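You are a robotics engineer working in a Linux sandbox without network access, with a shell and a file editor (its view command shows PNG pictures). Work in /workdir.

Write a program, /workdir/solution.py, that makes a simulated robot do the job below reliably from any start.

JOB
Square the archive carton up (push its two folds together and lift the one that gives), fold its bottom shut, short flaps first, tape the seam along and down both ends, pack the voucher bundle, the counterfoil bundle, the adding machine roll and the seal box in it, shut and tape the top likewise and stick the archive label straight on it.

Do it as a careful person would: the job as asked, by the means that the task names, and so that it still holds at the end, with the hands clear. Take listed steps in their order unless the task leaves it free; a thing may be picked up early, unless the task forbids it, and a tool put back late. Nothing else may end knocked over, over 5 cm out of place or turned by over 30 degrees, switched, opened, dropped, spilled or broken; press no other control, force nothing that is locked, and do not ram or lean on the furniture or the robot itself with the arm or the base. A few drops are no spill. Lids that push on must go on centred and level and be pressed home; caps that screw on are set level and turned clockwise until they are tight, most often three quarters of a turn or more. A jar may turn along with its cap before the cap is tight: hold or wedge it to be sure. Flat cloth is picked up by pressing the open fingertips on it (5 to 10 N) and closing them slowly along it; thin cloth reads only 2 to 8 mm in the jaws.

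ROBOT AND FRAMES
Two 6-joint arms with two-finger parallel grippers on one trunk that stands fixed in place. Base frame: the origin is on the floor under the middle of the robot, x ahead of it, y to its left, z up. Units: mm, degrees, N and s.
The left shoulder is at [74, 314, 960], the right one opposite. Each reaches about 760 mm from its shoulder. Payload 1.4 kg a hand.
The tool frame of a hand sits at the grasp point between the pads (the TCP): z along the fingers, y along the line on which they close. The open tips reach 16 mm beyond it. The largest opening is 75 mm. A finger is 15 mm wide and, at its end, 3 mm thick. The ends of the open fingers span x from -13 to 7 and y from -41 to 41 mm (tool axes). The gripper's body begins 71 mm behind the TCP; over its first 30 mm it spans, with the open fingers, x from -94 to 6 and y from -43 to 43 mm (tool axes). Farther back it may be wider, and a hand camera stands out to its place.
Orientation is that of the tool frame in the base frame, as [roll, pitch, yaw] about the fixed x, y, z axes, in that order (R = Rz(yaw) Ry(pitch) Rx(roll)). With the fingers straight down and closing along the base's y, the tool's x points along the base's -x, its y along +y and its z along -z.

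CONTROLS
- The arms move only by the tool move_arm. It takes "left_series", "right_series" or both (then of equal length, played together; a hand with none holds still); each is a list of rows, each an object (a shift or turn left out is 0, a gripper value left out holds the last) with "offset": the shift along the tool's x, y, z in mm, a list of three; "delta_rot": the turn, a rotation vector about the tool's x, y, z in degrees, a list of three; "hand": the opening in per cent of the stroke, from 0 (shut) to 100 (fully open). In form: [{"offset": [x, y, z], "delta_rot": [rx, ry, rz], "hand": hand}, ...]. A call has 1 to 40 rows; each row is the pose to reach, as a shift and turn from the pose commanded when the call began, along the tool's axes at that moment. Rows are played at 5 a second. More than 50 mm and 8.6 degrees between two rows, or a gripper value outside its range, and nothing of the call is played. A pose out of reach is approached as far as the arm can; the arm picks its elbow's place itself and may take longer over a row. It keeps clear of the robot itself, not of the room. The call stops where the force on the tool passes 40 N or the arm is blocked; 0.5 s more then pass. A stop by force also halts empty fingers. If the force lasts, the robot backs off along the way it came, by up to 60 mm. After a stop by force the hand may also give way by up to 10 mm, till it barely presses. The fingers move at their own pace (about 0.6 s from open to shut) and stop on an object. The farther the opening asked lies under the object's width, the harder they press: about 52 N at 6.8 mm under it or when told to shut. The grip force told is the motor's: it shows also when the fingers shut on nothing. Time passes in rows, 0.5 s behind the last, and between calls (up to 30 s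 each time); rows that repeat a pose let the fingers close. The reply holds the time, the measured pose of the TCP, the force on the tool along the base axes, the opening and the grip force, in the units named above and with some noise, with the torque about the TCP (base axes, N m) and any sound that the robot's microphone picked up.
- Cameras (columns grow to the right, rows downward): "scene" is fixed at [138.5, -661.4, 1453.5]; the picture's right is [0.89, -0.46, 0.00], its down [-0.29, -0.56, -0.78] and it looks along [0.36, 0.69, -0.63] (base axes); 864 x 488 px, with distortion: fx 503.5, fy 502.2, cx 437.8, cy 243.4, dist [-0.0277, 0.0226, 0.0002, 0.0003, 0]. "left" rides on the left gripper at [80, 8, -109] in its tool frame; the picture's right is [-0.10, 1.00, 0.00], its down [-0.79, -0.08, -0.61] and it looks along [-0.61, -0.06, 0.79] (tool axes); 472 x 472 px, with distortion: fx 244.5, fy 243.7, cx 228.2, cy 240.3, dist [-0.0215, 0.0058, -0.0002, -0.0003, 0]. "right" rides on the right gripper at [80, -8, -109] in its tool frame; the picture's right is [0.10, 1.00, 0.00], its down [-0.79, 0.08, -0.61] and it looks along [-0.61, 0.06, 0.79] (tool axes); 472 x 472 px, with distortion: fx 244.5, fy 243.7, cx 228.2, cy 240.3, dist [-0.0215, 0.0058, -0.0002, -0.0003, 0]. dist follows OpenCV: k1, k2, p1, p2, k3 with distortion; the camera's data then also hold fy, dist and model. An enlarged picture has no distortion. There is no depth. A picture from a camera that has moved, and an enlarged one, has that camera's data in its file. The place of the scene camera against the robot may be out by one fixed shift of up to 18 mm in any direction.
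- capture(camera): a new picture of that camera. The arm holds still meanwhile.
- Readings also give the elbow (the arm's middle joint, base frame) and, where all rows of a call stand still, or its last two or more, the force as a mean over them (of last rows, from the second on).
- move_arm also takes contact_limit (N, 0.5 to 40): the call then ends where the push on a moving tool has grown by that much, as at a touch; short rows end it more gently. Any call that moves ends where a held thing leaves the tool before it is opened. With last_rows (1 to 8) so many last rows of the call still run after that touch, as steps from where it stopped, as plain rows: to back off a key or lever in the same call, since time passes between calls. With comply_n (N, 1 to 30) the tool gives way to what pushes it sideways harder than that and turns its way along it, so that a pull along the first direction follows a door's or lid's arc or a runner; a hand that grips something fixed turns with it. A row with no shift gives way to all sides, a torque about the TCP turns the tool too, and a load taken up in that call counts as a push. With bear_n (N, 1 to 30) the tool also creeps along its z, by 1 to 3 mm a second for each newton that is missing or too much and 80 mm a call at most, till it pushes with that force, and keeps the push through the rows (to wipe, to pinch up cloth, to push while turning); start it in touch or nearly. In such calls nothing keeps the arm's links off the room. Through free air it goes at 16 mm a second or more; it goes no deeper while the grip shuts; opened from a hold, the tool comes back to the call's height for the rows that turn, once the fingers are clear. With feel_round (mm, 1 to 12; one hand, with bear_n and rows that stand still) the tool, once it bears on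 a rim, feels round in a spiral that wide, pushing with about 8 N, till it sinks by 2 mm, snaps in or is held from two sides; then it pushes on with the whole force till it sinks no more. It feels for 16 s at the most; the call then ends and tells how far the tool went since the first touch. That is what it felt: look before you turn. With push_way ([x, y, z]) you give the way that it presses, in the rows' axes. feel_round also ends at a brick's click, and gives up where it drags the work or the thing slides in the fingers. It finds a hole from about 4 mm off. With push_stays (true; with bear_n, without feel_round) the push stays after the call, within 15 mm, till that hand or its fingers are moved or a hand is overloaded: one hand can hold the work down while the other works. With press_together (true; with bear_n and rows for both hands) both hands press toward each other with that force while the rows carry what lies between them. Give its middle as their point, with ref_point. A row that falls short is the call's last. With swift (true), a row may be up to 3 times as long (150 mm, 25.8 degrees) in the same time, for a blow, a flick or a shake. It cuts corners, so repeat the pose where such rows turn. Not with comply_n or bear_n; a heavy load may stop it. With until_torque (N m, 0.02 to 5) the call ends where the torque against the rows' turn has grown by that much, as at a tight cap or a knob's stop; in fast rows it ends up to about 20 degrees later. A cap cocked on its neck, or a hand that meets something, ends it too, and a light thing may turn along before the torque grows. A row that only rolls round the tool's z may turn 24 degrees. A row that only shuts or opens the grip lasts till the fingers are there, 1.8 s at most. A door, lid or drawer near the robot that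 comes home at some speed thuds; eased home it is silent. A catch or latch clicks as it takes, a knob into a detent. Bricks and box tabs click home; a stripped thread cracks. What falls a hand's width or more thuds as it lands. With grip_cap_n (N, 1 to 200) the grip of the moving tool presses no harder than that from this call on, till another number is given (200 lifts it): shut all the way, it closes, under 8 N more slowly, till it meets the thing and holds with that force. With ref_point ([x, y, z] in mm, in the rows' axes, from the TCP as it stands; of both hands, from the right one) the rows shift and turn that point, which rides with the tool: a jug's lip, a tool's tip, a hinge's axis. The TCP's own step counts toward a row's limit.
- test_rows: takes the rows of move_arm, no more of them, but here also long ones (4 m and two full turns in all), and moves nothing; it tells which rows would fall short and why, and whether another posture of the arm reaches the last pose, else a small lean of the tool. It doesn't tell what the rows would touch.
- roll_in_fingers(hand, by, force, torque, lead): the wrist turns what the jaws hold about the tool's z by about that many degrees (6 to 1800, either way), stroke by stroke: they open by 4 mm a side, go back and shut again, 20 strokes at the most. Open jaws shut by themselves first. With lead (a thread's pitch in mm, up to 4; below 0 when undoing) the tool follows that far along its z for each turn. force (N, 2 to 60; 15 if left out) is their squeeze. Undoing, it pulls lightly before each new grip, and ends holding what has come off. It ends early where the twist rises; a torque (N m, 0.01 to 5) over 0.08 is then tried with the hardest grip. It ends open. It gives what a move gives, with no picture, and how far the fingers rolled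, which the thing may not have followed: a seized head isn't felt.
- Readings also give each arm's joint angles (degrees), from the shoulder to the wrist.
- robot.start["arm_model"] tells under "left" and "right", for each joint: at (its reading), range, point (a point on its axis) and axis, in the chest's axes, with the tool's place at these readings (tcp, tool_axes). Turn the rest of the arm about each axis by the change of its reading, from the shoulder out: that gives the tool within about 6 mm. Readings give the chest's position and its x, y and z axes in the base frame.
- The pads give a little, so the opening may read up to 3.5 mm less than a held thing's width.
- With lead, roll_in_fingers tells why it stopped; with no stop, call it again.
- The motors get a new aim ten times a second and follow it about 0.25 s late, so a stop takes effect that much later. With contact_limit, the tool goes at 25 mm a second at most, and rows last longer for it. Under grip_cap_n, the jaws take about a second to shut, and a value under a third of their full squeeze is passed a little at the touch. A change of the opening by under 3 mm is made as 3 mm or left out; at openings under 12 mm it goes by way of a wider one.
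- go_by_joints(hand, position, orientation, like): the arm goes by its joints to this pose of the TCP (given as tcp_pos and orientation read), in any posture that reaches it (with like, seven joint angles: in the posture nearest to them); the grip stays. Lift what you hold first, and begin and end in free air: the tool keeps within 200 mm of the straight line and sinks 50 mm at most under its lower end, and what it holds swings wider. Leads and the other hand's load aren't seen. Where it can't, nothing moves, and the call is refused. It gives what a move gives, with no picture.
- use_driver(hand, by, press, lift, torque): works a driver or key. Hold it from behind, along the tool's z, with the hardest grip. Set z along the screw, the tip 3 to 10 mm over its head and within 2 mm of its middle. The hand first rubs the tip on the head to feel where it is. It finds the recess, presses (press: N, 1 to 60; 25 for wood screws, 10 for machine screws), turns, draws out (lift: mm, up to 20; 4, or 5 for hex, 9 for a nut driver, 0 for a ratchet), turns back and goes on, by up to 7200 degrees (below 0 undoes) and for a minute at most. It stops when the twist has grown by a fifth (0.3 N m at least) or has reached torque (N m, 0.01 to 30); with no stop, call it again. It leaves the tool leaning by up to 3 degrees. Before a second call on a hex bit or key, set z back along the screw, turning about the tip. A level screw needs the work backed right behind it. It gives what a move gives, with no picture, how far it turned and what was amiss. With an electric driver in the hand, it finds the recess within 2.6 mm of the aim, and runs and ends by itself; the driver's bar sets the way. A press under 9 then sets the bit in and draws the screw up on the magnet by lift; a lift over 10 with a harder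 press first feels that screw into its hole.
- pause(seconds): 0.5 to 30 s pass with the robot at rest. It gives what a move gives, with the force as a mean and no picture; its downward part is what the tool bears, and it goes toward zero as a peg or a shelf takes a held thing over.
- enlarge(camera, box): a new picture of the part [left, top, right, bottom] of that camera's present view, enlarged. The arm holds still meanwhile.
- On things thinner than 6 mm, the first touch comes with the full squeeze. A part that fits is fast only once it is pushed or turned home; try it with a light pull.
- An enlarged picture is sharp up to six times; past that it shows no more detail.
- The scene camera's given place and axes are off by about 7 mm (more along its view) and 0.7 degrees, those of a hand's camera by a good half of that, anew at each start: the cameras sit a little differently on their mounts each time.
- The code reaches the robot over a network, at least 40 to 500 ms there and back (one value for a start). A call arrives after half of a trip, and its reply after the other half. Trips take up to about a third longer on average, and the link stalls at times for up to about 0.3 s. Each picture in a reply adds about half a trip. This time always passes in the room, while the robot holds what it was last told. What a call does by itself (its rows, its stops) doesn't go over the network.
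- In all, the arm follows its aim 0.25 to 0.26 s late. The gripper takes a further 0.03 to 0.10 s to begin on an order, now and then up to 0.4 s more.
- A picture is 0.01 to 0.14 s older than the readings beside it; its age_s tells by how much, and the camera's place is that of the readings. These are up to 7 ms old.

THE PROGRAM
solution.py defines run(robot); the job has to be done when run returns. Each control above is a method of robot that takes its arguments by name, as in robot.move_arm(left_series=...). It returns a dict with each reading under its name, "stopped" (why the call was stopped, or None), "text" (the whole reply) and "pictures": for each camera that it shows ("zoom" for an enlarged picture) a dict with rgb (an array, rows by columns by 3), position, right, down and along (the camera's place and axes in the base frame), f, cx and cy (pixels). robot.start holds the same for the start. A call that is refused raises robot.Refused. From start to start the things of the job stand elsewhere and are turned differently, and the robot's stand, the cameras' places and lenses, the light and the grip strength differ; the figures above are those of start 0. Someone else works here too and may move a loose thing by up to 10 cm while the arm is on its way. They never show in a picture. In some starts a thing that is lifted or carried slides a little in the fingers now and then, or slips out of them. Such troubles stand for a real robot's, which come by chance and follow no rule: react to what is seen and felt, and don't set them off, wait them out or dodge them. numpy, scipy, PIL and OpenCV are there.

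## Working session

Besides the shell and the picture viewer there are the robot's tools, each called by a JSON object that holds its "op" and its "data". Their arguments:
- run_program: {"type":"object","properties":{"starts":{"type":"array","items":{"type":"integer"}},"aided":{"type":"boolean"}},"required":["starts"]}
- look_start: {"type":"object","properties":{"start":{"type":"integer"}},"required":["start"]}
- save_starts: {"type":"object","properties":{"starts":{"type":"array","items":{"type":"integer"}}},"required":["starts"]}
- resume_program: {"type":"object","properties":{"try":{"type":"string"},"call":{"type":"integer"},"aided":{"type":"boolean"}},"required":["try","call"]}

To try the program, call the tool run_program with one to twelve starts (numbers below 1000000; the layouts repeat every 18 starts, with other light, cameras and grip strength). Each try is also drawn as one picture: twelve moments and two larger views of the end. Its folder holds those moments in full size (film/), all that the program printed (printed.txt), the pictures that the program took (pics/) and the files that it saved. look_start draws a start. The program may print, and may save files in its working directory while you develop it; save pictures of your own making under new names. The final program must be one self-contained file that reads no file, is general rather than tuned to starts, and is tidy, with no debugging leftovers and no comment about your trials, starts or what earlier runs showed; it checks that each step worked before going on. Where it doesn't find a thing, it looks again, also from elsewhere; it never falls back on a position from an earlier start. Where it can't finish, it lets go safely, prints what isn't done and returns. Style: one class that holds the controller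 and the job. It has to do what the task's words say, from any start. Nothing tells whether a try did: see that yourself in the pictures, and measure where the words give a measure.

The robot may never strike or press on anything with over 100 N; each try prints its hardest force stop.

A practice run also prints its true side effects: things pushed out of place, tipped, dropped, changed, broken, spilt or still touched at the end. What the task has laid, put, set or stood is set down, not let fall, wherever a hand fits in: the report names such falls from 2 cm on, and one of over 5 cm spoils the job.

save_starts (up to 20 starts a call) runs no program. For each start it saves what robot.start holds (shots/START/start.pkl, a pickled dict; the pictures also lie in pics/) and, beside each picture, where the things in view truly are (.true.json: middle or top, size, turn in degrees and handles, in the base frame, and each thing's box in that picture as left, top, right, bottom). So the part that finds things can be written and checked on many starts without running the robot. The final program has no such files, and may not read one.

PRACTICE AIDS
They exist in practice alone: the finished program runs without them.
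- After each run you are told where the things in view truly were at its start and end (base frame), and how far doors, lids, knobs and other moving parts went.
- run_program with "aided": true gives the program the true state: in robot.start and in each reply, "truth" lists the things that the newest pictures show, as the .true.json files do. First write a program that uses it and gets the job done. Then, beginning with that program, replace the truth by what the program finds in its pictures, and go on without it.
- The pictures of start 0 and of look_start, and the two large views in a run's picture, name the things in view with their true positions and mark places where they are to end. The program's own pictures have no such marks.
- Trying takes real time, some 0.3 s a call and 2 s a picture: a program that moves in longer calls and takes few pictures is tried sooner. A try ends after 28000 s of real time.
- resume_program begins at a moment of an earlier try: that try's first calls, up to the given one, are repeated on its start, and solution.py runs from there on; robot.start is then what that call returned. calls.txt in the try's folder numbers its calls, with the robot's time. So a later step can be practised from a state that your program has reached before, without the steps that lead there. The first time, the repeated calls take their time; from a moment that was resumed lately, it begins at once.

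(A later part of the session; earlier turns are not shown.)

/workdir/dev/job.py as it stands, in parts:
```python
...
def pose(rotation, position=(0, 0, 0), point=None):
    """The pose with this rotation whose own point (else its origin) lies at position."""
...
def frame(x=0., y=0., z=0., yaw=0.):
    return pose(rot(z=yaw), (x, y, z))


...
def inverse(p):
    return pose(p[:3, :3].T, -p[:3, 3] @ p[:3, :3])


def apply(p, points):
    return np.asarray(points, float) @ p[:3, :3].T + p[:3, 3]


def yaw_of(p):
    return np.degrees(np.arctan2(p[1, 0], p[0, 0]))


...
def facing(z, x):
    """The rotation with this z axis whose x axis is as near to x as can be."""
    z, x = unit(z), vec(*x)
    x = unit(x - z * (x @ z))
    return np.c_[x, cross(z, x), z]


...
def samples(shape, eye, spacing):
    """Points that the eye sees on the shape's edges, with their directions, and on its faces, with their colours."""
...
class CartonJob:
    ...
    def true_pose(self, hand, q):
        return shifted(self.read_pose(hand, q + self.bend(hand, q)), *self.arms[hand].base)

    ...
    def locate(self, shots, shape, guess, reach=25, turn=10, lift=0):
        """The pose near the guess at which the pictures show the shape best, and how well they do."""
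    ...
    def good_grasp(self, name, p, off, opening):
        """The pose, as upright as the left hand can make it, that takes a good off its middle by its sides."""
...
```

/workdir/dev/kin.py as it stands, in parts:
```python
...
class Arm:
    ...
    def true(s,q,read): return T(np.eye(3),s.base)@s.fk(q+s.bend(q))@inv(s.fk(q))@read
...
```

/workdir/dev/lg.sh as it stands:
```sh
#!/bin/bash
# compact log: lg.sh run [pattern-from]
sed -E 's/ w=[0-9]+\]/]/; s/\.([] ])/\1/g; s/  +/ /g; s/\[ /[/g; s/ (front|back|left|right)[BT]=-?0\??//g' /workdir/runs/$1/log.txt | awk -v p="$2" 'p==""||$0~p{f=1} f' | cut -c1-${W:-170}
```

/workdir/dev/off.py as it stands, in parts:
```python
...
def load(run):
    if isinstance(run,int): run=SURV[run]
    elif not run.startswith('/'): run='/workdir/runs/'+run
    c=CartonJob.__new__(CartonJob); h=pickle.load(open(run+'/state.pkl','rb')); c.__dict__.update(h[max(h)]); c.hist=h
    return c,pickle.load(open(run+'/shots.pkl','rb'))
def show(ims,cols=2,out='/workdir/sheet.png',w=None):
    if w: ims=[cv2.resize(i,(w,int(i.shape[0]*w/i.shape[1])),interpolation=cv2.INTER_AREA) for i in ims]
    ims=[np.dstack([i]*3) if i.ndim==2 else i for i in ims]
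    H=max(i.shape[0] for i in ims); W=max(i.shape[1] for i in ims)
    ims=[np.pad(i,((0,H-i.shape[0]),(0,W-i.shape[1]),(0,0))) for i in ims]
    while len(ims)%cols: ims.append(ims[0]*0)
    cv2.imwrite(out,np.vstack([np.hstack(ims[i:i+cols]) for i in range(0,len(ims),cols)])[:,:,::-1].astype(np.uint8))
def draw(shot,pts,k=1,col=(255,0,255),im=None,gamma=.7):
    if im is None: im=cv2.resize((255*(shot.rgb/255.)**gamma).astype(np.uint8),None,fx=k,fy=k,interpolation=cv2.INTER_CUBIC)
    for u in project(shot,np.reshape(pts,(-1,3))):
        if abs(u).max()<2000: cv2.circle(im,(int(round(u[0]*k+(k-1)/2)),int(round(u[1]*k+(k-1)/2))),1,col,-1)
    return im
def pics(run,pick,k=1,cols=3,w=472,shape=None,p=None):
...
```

View /workdir/sheet.png

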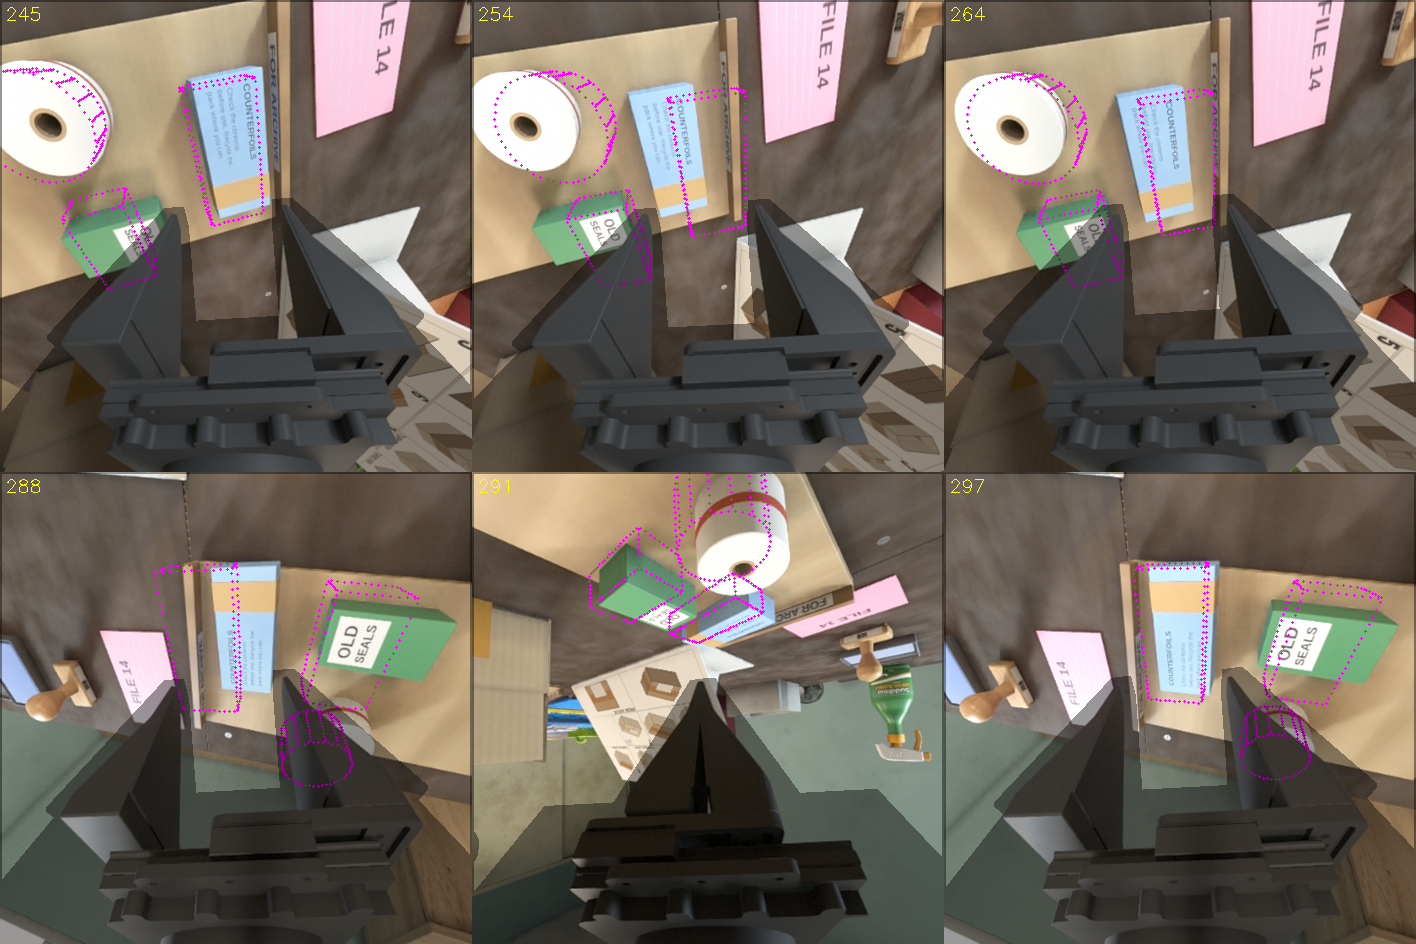

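```bash
cd /workdir; cat > /tmp/v.py <<'E'
import sys,json; sys.path.insert(0,'/workdir/dev')
from off import *
c,shots=load('084_start36')
for k in range(18):
    t={}
    for f in glob.glob(f'/workdir/shots/{k}/**/*.true.json',recursive=True):
        d=json.load(open(f)); 
        for x in (d if isinstance(d,list) else d.get('things',[])): t[x['name']]=x
    out=''
    for n in GOODS:
        if n not in t: out+=' -'; continue
        x=t[n]; p=frame(*x['centre'][:2],762,x['yaw']); out+=f' | {x["centre"][0]:.0f},{x["centre"][1]:.0f},{x["yaw"]:.0f}'
        if n.startswith(('count','vouch')) or x['centre'][0]>560:
          for lim in (2,27,35):
            c.arms['left'].limits[0][2]=lim
            g=c.good_grasp(n,p,10,60); out+=' %2.0f'%np.degrees(np.arccos(-g[2,2]))
    print(k,out)
E
python3 /tmp/v.py; cat dev/dry2.py
```

```text
0  | 446,282,-93  0  0  0 | 643,273,-93 14 15 17 | 546,322,-93 | 542,234,-93
1  | 394,182,-87  0  0  0 | 592,191,-87  2  3  4 | 491,230,-87 | 495,143,-87
2  | 424,219,-88  0  0  0 | 622,226,-88  8  9 11 | 522,267,-88 | 525,179,-88
3  | 343,342,-94  0  0  0 | 541,328,-94  0  0  0 | 445,379,-94 | 439,291,-94
4  | 443,370,-90  0  0  0 | 641,370,-90 13 14 16 | 542,414,-90 | 542,326,-90
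5  | 656,263,100 14 15 17 | 460,230,100  0  0  0 | 565,203,100  0  0  0 | 551,290,100
6  | 393,320,-90  0  0  0 | 591,320,-90  2  3  4 | 492,364,-90 | 492,276,-90
7  | 439,308,-100  0  0  0 | 634,274,-100 10 12 13 | 544,334,-100 | 528,248,-100
8  | 398,175,-91  0  0  0 | 596,170,-91  4  5  7 | 498,216,-91 | 496,128,-91
9  | 595,279,76  1  2  3 | 404,328,76  0  0  0 | 489,261,76 | 510,346,76
10  | 382,305,-89  0  0  0 | 580,308,-89  0  1  2 | 480,350,-89 | 482,262,-89
11  | 412,263,-82  0  0  0 | 608,290,-82  4  5  7 | 504,320,-82 | 516,233,-82
12  | 424,220,-89  0  0  0 | 622,222,-89  8 10 11 | 523,265,-89 | 523,177,-89
13  | 373,224,-99  0  0  0 | 568,192,-99  0  0  2 | 477,251,-99 | 463,165,-99
14  | 399,183,-90  0  0  0 | 597,183,-90  4  5  6 | 497,227,-90 | 498,139,-90
15  | 469,326,-93  0  0  0 | 666,316,-93 18 19 21 | 570,365,-93  0  0  0 | 565,277,-93  0  0  0
16  | 394,282,-99  0  0  0 | 590,251,-99  2  3  4 | 499,310,-99 | 485,223,-99
17  | 389,392,-87  0  0  0 | 587,401,-87  2  3  4 | 486,441,-87 | 490,353,-87
"""dry run over layouts: no vision, reports misses and clearances per step"""
from off import *
import json
def layout(i):
    T={}
    for f in glob.glob(f'/workdir/shots/{i}/pics/*.true.json'):
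        d=json.load(open(f)); d=d if isinstance(d,list) else d.get('things',d)
        for t in d: T[t['name']]=t
    T.setdefault('archive carton',dict(centre=[530,140],yaw=-90)); return T
FOOT={0:675,1:672,3:608,4:704,5:656,7:665,8:625,9:660,13:622,14:607,15:714,16:648}
class Dry(CartonJob):
    def __init__(s,i):
        super().__init__(Fake(i)); s.T=layout(i); s.i=i; s.rep={}; s.step=''
        for a in s.arms.values(): a.flex=0
    def tp(s,n,z,d=90): return frame(*s.T[n]['centre'][:2],z,s.T[n]['yaw']+d)
    def survey(s):
        s.add_obstacle('deck', frame(), ((-150, -500, 600), (150, 500, 890)))
        s.travel(vec(*SURVEY[-1]),vec(*SURVEY[-1]),SHUT); return [None]*20
    def calibrate(s,shots): return LEAFLET
    def level(s,*a): pass
    def capture(s,h): return None
    def enlarge(s,*a): return []
    def locate(s,shots,shape,guess,*a):
        if shape is LABEL_SHAPE: return s.tp('archive label',840),1
        if shape is LEAFLET_SHAPE: return pose(LEAFLET[:3,:3],(FOOT.get(s.i,s.T['archive label']['centre'][0]+240)+80,-100,880)),1
        n=[n for n,g in GOODS.items() if shape[0][1]==g[1]][0]; return s.tp(n,762,90*(n=='seal box')),1
    def search(s,shots,options,turn):
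        guess=options[0][1]
        if options[0][0] is FLAT_SHAPE and 'carton' not in s.places: guess=s.tp('archive carton',750)
        return 1,0,guess
    def hide_behind_carton(s,*a): pass
    def tape_shows(s): return True
    def grip(s,hand,opening,cap=200):
        super().grip(hand,opening,cap); f=sys._getframe(1)
        if opening==0: s.robot.op[hand]=s.arms[hand].opening=f.f_locals.get('width',{'take_gun':21}.get(f.f_code.co_name,3))
        return s.arms[hand].opening
    def worst(s,key,v,info):
        f=sys._getframe(2)
        while f.f_code.co_name in('move','press','approach','roll','play','plan','travel','fold','<dictcomp>'): f=f.f_back
        k=(f.f_code.co_name,key)
        if v>s.rep.get(k,(-1e9,))[0]: s.rep[k]=(v,info,f.f_lineno)
    def plan(s,ways,*a):
        rows=super().plan(ways,*a)
        for h in rows: s.worst('turn '+h[0],apart(s.true_pose(h,rows[h][-1]),ways[h][-1])[1],'')
        return rows
    def play(s,rows,**o):
        for i in range(1,len(next(iter(rows.values()))),2):
            B=both(lambda h:s.balls(h,rows[h][i] if h in rows else s.arms[h].goal_q)); O=s.obstacles
            for h in rows:
                for n in O:
                    s.obstacles={n:O[n]}; b=B[h]
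                    if n in('carton','desk','label') or n=='gun' and h=='right' or n in GOODS and s.step=='pack' or 'board' in n and s.step in('pack','tape_bottom','tape_top'): b=b[2*len(FINGER)+(n=='carton')*len(PALM):]
                    s.worst(h[0]+' hits '+n.split()[0],-s.clearance(b),'')
            s.obstacles={}; s.worst('arms',-s.clearance(B['left'][16:],B['right']),''); s.obstacles=O
        super().play(rows,**o)
        for h in rows: s.robot.q[h]=s.arms[h].q=s.arms[h].goal_q.copy()
for i in map(int,sys.argv[1:]):
    c=Dry(i); t=time.time()
    for name,step in c.steps():
        c.step=step.__name__
        try: step()
        except RuntimeError as e:
            f=traceback.extract_tb(e.__traceback__); print('  FAIL',name,e,[(x.name,x.lineno) for x in f[1:3]])
            a=c.arms['right']; a.weight=0; a.load=np.zeros((0,4)); c.obstacles.pop('carton',0); c.obstacles['carton']=(frame(0,0,0),vec(1,1,1))
    print(i,'t %.0f cpu %.0f'%(c.robot.t,time.time()-t),'flat',c.places['flat'][:2,3].round(),'work',c.places['work'][:2,3].round(),' | '.join('%s %s %.0f'%(*k,v[0]) for k,v in c.rep.items() if v[0]>(4 if 'turn' in k[1] else -2)))
```

```bash
cd /workdir; grep -l "left the tool" runs/*/log.txt runs/*/printed.txt 2>/dev/null; grep -h "STOP" runs/08[34]*/log.txt | sed -E 's/^\[[^]]*\] //; s/row [0-9]+//' | cut -c1-110 | sort | uniq -c; grep -h "heard" runs/08[34]*/log.txt | grep -v -E "rip|snap" | head; ls runs/084_start36; for r in runs/08[34]*; do echo $r $(grep -E "from guess" $r/log.txt | awk '{gsub(/\[/,"",$9); v=$9; if(v=="") v=$10; if (v+0>25) printf "%s:%s ", $1, v}'); done
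```

```text
runs/080_start16/log.txt
runs/084_start36/log.txt
runs/080_start16/printed.txt
runs/084_start36/printed.txt
      2 STOP move_arm stopped in  (left hand): the arm was blocked; the commanded pose is now the measured one
      1 STOP move_arm stopped in  (left hand): the force on the tool passed its limit at 40 N (the readings are from a
      1 STOP move_arm stopped in  (left hand): the held thing left the tool; the commanded pose is now the measured on
      2 STOP move_arm stopped in  (right hand): the arm was blocked; the commanded pose is now the measured one
calls.txt
film
film.png
finds.pkl
log.txt
pics
printed.txt
shots.pkl
solution.py
state.pkl
runs/083_start0 [30:50.4 [69:29.3
runs/083_start1 [30:93.7
runs/083_start13 [30:104.8 [381:171.9
runs/083_start3 [30:75.8 [223:141.6 [229:26.6 [235:26.2
runs/083_start5 [30:93.8
runs/083_start8 [30:90.9
runs/084_start36 [30:49.2 [260:27.3 [265:169. [268:127.3 [271:126.9 [292:29.5
runs/084_start38 [30:54.5 [69:28.3
runs/084_start40 [30:122.4
runs/084_start43 [30:60.1 [288:28.5
runs/084_start45 [30:25.1
runs/084_start49 [30:104.7
runs/084_start51 [30:64.6
runs/084_start53 [30:104.5
```

```bash
cd /workdir; for r in 083_start0 083_start1 083_start3 084_start43; do echo == $r; W=150 bash dev/lg.sh $r "MARK pack" | grep -vE '^\[[0-9]+ t=[0-9]+\] carton' | grep -vE "score" | awk '/MARK fold_top/{exit} {print}' | tail -14; done
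```

```text
== 083_start0
[222 t=444] FOUND counterfoil bundle 0 [656.4 275.7 762 ] -92.5 err [13.4 2.7] 0.5 age 0
[223 t=448] pack_good:1209 l p[649 266 783] lag[6 -0 3] F[-1 -0 1] o59
[224 t=452] FAIL Traceback (most recent call last):
 File "/workdir/dev/wrap.py", line 65, in go
 s.mark(f.__name__); f(); done.append(f.__name__)
 ~^^
 File "/workdir/dev/job.py", line 1225, in pack
 self.pack_good(counterfoil, -25, 5, 10, -6, 0)
 ~~~~~~~~~~~~~~^^^^^^^^^^^^^^^^^^^^^^^^^^^^^^^^
 File "/workdir/dev/job.py", line 1211, in pack_good
 raise RuntimeError(f'the fingers missed the {name}')
RuntimeError: the fingers missed the counterfoil bundle

[224 t=452] MARK END
== 083_start1
[251 t=463] FOUND seal box 0 [488.2 147.1 762 ] 8.3 err [-6.8 4.1] 5.3 age 0
[252 t=468] pack_good:1209 l p[489 149 807] lag[-1 -1 -18] F[3 -2 6] o0
[253 t=469] FAIL Traceback (most recent call last):
 File "/workdir/dev/wrap.py", line 65, in go
 s.mark(f.__name__); f(); done.append(f.__name__)
 ~^^
 File "/workdir/dev/job.py", line 1227, in pack
 self.pack_good(seal, -25, 8, 0, -5, 24)
 ~~~~~~~~~~~~~~^^^^^^^^^^^^^^^^^^^^^^^^^
 File "/workdir/dev/job.py", line 1211, in pack_good
 raise RuntimeError(f'the fingers missed the {name}')
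RuntimeError: the fingers missed the seal box

[253 t=469] MARK END
== 083_start3
 self.pack_good(counterfoil, -25, 5, 10, -6, 0)
 ~~~~~~~~~~~~~~^^^^^^^^^^^^^^^^^^^^^^^^^^^^^^^^
 File "/workdir/dev/job.py", line 1208, in pack_good
 tool = self.hover(name, 'left', good_shape(*GOODS[name]), 90 * (length != width), grasp, opening)
 File "/workdir/dev/job.py", line 1184, in hover
 self.find(name, [shape], before, [hand], turn, [self.capture(hand)] + self.enlarge(before[:3, 3], 300))
 ~~~~~~~~~^^^^^^^^^^^^^^^^^^^^^^^^^^^^^^^^^^^^^^^^^^^^^^^^^^^^^^^^^^^^^^^^^^^^^^^^^^^^^^^^^^^^^^^^^^^^^^
 File "/workdir/dev/wrap.py", line 40, in find
 i=super().find(name,shapes,guess,*a,**k); p=s.places[name]
 File "/workdir/dev/job.py", line 905, in find
 raise RuntimeError(f'the {name} is not to be seen')
RuntimeError: the counterfoil bundle is not to be seen

[235 t=430] MARK END
== 084_start43
[327 t=688] carry:1277 l p[552 329 785] lag[-1 -1 12] F[3 1 -0] o69
[328 t=690] carry:1279 l p[549 329 790] lag[2 -1 7] F[-4 -0 -0] o69
[330 t=694] carry:1284 l p[551 328 855] lag[-1 1 7] F[-1 -1 0] o52
[333 t=707] carry:1286 l p[471 -22 834] lag[-1 2 -1] F[-2 1 -0] o52
[334 t=708] carry:1287 l p[470 -20 821] lag[1 -1 3] F[3 -4 1] o52
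[336 t=711] carry:1290 l p[462 -23 942] lag[-3 4 14] F[0 -0 -0] o61
[339 t=716] FOUND seal box 0 [514.3 246.9 762 ] -9.3 err [-13.7 -1.1] 0.7 age 0
[340 t=720] carry:1277 l p[516 247 788] lag[-1 0 1] F[-2 0 1] o56
[341 t=721] carry:1279 l p[512 246 784] lag[2 0 5] F[5 -0 0] o56
[343 t=725] carry:1284 l p[513 248 849] lag[1 -1 5] F[-4 1 -2] o39
[345 t=732] carry:1286 l p[415 -24 817] lag[1 -0 2] F[3 -4 -0] o39
[346 t=734] carry:1287 l p[415 -24 808] lag[0 -0 2] F[3 -3 -1] o39
[348 t=737] carry:1290 l p[422 -25 937] lag[-0 2 8] F[-2 3 -2] o48
[352 t=741] FOUND carton 0 [439.6 -31.5 797.3] 0.2 err [-15.4 -2.5] 0.2 age 0
```

```bash
cd /workdir; grep -B6 -A3 "left the tool" runs/080_start16/log.txt | cut -c1-170 | head -20; W=150 bash dev/lg.sh 084_start43 "MARK pack" | grep -vE '^\[[0-9]+ t=[0-9]+\] carton' | grep -E -B5 "TROUBLE" | head -12;  W=170 bash dev/lg.sh 084_start43 "MARK stick_label" | grep -vE '^\[[0-9]+ t=[0-9]+\] carton'
```

```text
[197 t=399 w=67] upend:1040 r p[450. -71. 963.] lag[4. 1. 3.] F[-2. -0. -1.] o3
[197 t=399 w=67]     carton [492.0, -30.0, 864.0] -90.0 112 197 backB=90 backT=1 backW=92 frontB=90 frontT=0 leftB=90? leftT=0 leftW=87? manila folder cover=0? rightB=90 
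[198 t=403 w=73] upend:1041 r p[512. -70. 903.] lag[ 3.  0. -2.] F[-3. -1. -0.] o3
[198 t=403 w=73]     carton [521.0, -28.0, 798.0] -90.0 90 198 backB=90 backT=1 backW=92 frontB=90 frontT=5 leftB=90? leftT=0 leftW=87? manila folder cover=0? rightB=90 r
[200 t=406 w=75] upend:1043 r p[ 511. -105.  932.] lag[ 1. -0.  4.] F[ 1. -0. -0.] o22
[200 t=406 w=75]     carton [521.0, -28.0, 797.0] -90.0 90 200 backB=90 backT=1 backW=92 frontB=90 frontT=1 leftB=90? leftT=0 leftW=87? manila folder cover=0? rightB=90 r
[201 t=409 w=78] move_arm STOP ['stopped in row 11 (right hand): the held thing left the tool; the commanded pose is now the measured one']
[201 t=409 w=78] FAIL Traceback (most recent call last):
  File "/workdir/dev/wrap.py", line 64, in go
    s.mark(f.__name__); f(); done.append(f.__name__)
--
    ~~~~~~~~~~~^^^^^^^^^^^^^^^^^^^^^^^^^^^^^^^^^^^^^^^^^^^^^^^^^^^^^^^^^^^^^^^^^^^
  File "/workdir/dev/job.py", line 605, in travel
    self.play(rows, opening=opening, push=FREE)
    ~~~~~~~~~^^^^^^^^^^^^^^^^^^^^^^^^^^^^^^^^^^
  File "/workdir/dev/job.py", line 536, in play
    raise RuntimeError(stopped)
RuntimeError: stopped in row 11 (right hand): the held thing left the tool; the commanded pose is now the measured one

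[201 t=409 w=78] MARK END
[312 t=658] carry:1290 l p[434 -36 936] lag[-12 9 4] F[2 -3 -0] o53
[315 t=667] score 0.58 0 from guess [0.8 0 ]
[315 t=667] FOUND adding machine roll 0 [527.9 332.1 762 ] 0.0 err [-16.1 -1.9] 10.0 age 0
[316 t=670] carry:1277 l p[538 334 813] lag[-10 -1 -16] F[1 1 10] o69
[317 t=672] carry:1279 l p[537 334 815] lag[-9 -2 -18] F[0 0 11] o69
[318 t=677] TROUBLE RuntimeError: the fingers missed the adding machine roll [('carry', 1281)]
[460 t=952] MARK stick_label
[463 t=962] score 0.77 0 from guess [3.1 0.5]
[463 t=962] FOUND label 0 [390.3 -366.4 840 ] 2.6 err [-14.7 -2.4] 0.6 age 0
[464 t=966] take_label:1432 r p[333 -368 844] lag[-1 -1 -3] F[-2 -0 2] o22
[465 t=968] take_label:1434 r p[338 -368 863] lag[4 -1 7] F[-2 -0 -2] o22
[467 t=972] take_label:1437 r p[347 -370 966] lag[-0 1 5] F[-0 0 -0] o0
[472 t=980] stick_label:1459 r p[445 -54 936] lag[-1 0 -2] F[0 1 1] o0
[473 t=985] stick_label:1459 r p[443 -80 865] lag[0 -4 -5] F[1 1 0] o0
[475 t=986] stick_label:1461 r p[443 -80 866] lag[0 -4 -4] F[-1 2 -0] o0
[477 t=990] stick_label:1463 l p[444 17 862] lag[0 1 -5] F[-2 -0 0] o0
[478 t=991] stick_label:1463 l p[443 17 861] lag[1 0 -4] F[-1 1 8] o0
[479 t=993] stick_label:1464 l p[443 17 869] lag[1 0 2] F[-3 1 0] o0
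[480 t=995] stick_label:1465 l p[444 -21 862] lag[-1 1 -5] F[1 0 1] o0
[481 t=996] stick_label:1465 l p[443 -21 860] lag[0 0 -3] F[0 0 8] o0
[483 t=1000] stick_label:1467 r p[443 -113 866] lag[0 -1 2] F[0 -0 -1] o11
[484 t=1002] stick_label:1468 r p[442 -154 914] lag[0 -0 5] F[1 -0 -0] o11
[485 t=1003] stick_label:1469 l p[443 -20 869] lag[0 -1 2] F[-1 1 -1] o0
[486 t=1005] stick_label:1470 l p[444 -63 862] lag[-2 1 -5] F[0 0 0] o0
[487 t=1006] stick_label:1470 l p[444 -63 861] lag[-2 0 -4] F[-1 1 7] o0
[488 t=1008] stick_label:1471 l p[441 -59 866] lag[1 -3 5] F[-2 1 -0] o0
[492 t=1012] score 0.76 0 from guess [10.9 0 ]
[492 t=1012] FOUND label 0 [439.8 -19.2 846.6] 89.1 err [-14.2 0.8] 0.1 age 0
[493 t=1018] MARK END
```

```bash
cd /workdir; cat > /tmp/v.py <<'E'
import sys; sys.path.insert(0,'/workdir/dev')
from off import *
c,S=pics('084_start43',lambda s:s.n in (462,469,470,471,474,490,491,492),cols=4,w=420)
E
python3 /tmp/v.py
```

```text
(no output)
```

View /workdir/sheet.png

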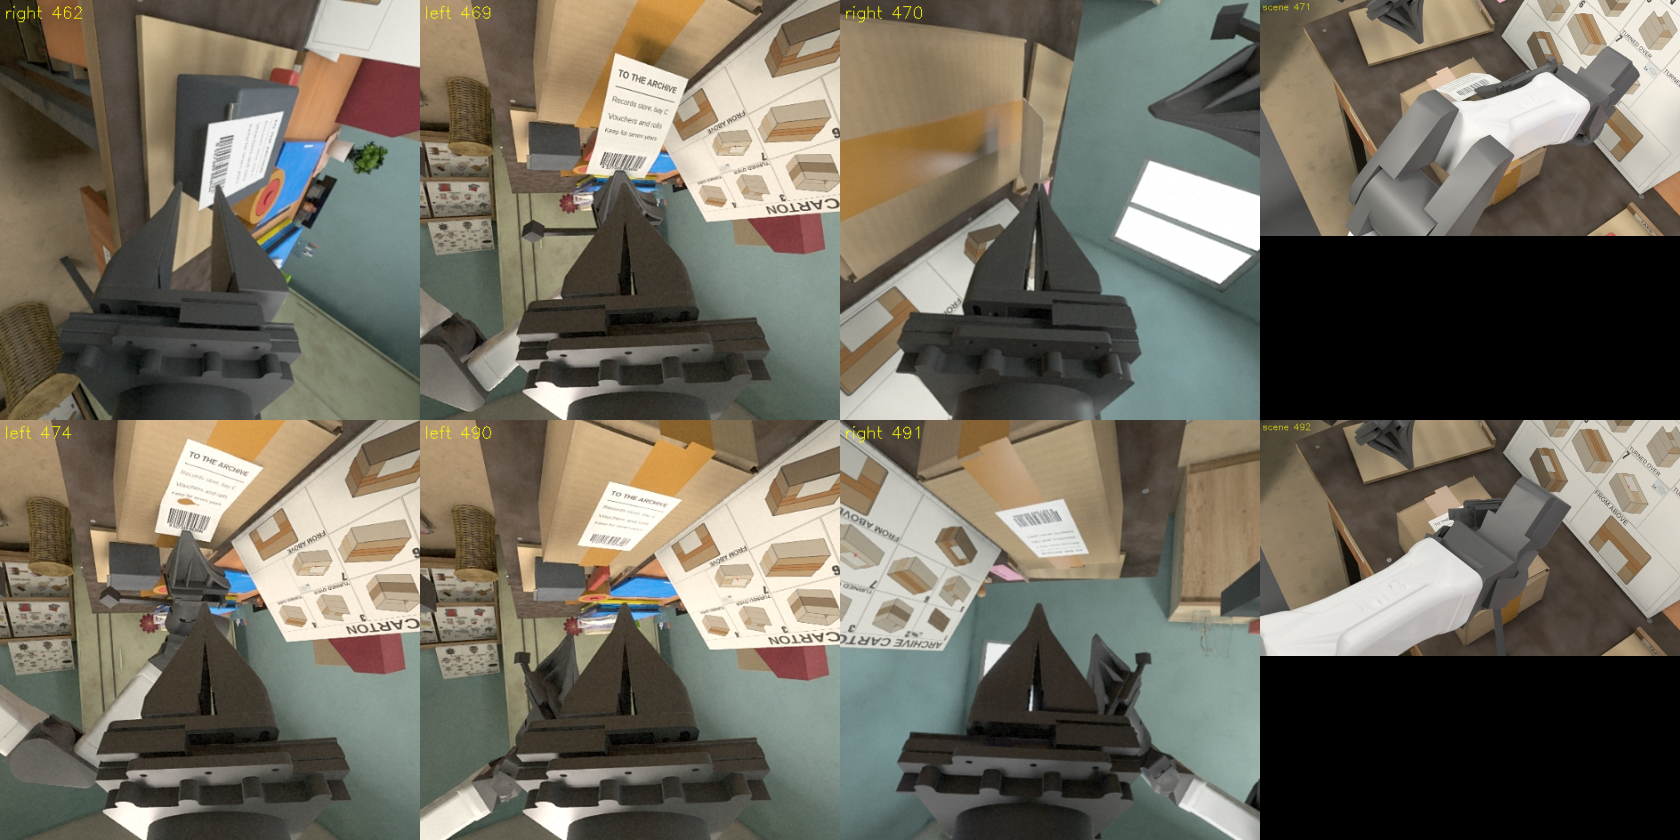

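```bash
cd /workdir
cat > /tmp/v.py <<'E'
import sys; sys.path.insert(0,'/workdir/dev')
from off import *
c,shots=load('084_start43')
S=[s for s in shots if s.n in (469,470)]
tool=c.true_pose('right',S[0].q['right']); print(tool[:3,3],tool[:3,:3]*100)
lid=c.places['carton']@frame(z=LID)
# label frame at pinch: x along label, z its normal (up)
def hang(a0,a1,n=5):
    ang=a0+(a1-a0)*(1-(1-(np.arange(n)+.5)/n)**2.5)
    P=np.vstack([[0,0],np.cumsum(np.c_[cos(ang),-sin(ang)]*114/n,0)])
    return [(vec((a[0],-38,a[1]),(b[0],-38,b[1]),(b[0],38,b[1]),(a[0],38,a[1])),WHITE) for a,b in zip(P,P[1:])]
g=pose(facing(tool[:3,1]*np.sign(tool[2,1]),tool[:3,2]),apply(tool,(0,0,2)))
print(g)
res=[]
for a0 in (-10,0,10):
  for a1 in (0,10,20,30,40):
    p,sc=c.locate(S[:1],hang(a0,a1),g,10,15); d=inverse(g)@p; print(a0,a1,'%.2f'%sc,d[:2,3],round(yaw_of(d),1)); res.append((sc,a0,a1,p))
_,a0,a1,p=max(res,key=lambda r:r[0])
show([draw(s,apply(p,samples(hang(a0,a1),apply(inverse(p),s.pose[:3,3]),4)[0][:,:3]),1.5) for s in S],2)
E
python3 /tmp/v.py
```

```text
[445.5 -54.9 950. ] [[-100.     1.4    2. ]
 [   2.4   50.7   86.1]
 [   0.2   86.2  -50.8]]
[[  0.   -1.    0.  445.6]
 [  0.9   0.    0.5 -53.2]
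 [ -0.5   0.    0.9 949. ]
 [  0.    0.    0.    1. ]]
-10 0 0.49 [10.4  0.5] 4.0
-10 10 0.52 [-7.5  1. ] 0.3
-10 20 0.56 [3.2 1.1] -1.1
-10 30 0.52 [3.5 0.9] -3.2
-10 40 0.52 [12.3 -0.3] -2.2
0 0 0.50 [7.  1.6] 1.6
0 10 0.55 [3.6 0.7] -0.3
0 20 0.54 [ 1.7 -0.7] -1.0
0 30 0.51 [11.6 -1.1] -1.9
0 40 0.48 [11.1 -6.9] -0.6
10 0 0.53 [4.6 1.7] 0.3
10 10 0.55 [ 2.1 -2.1] -0.3
10 20 0.51 [ 0.6 -2.8] -1.3
10 30 0.49 [10.  -2.9] -1.6
10 40 0.47 [8.9 2.4] -10.4
```

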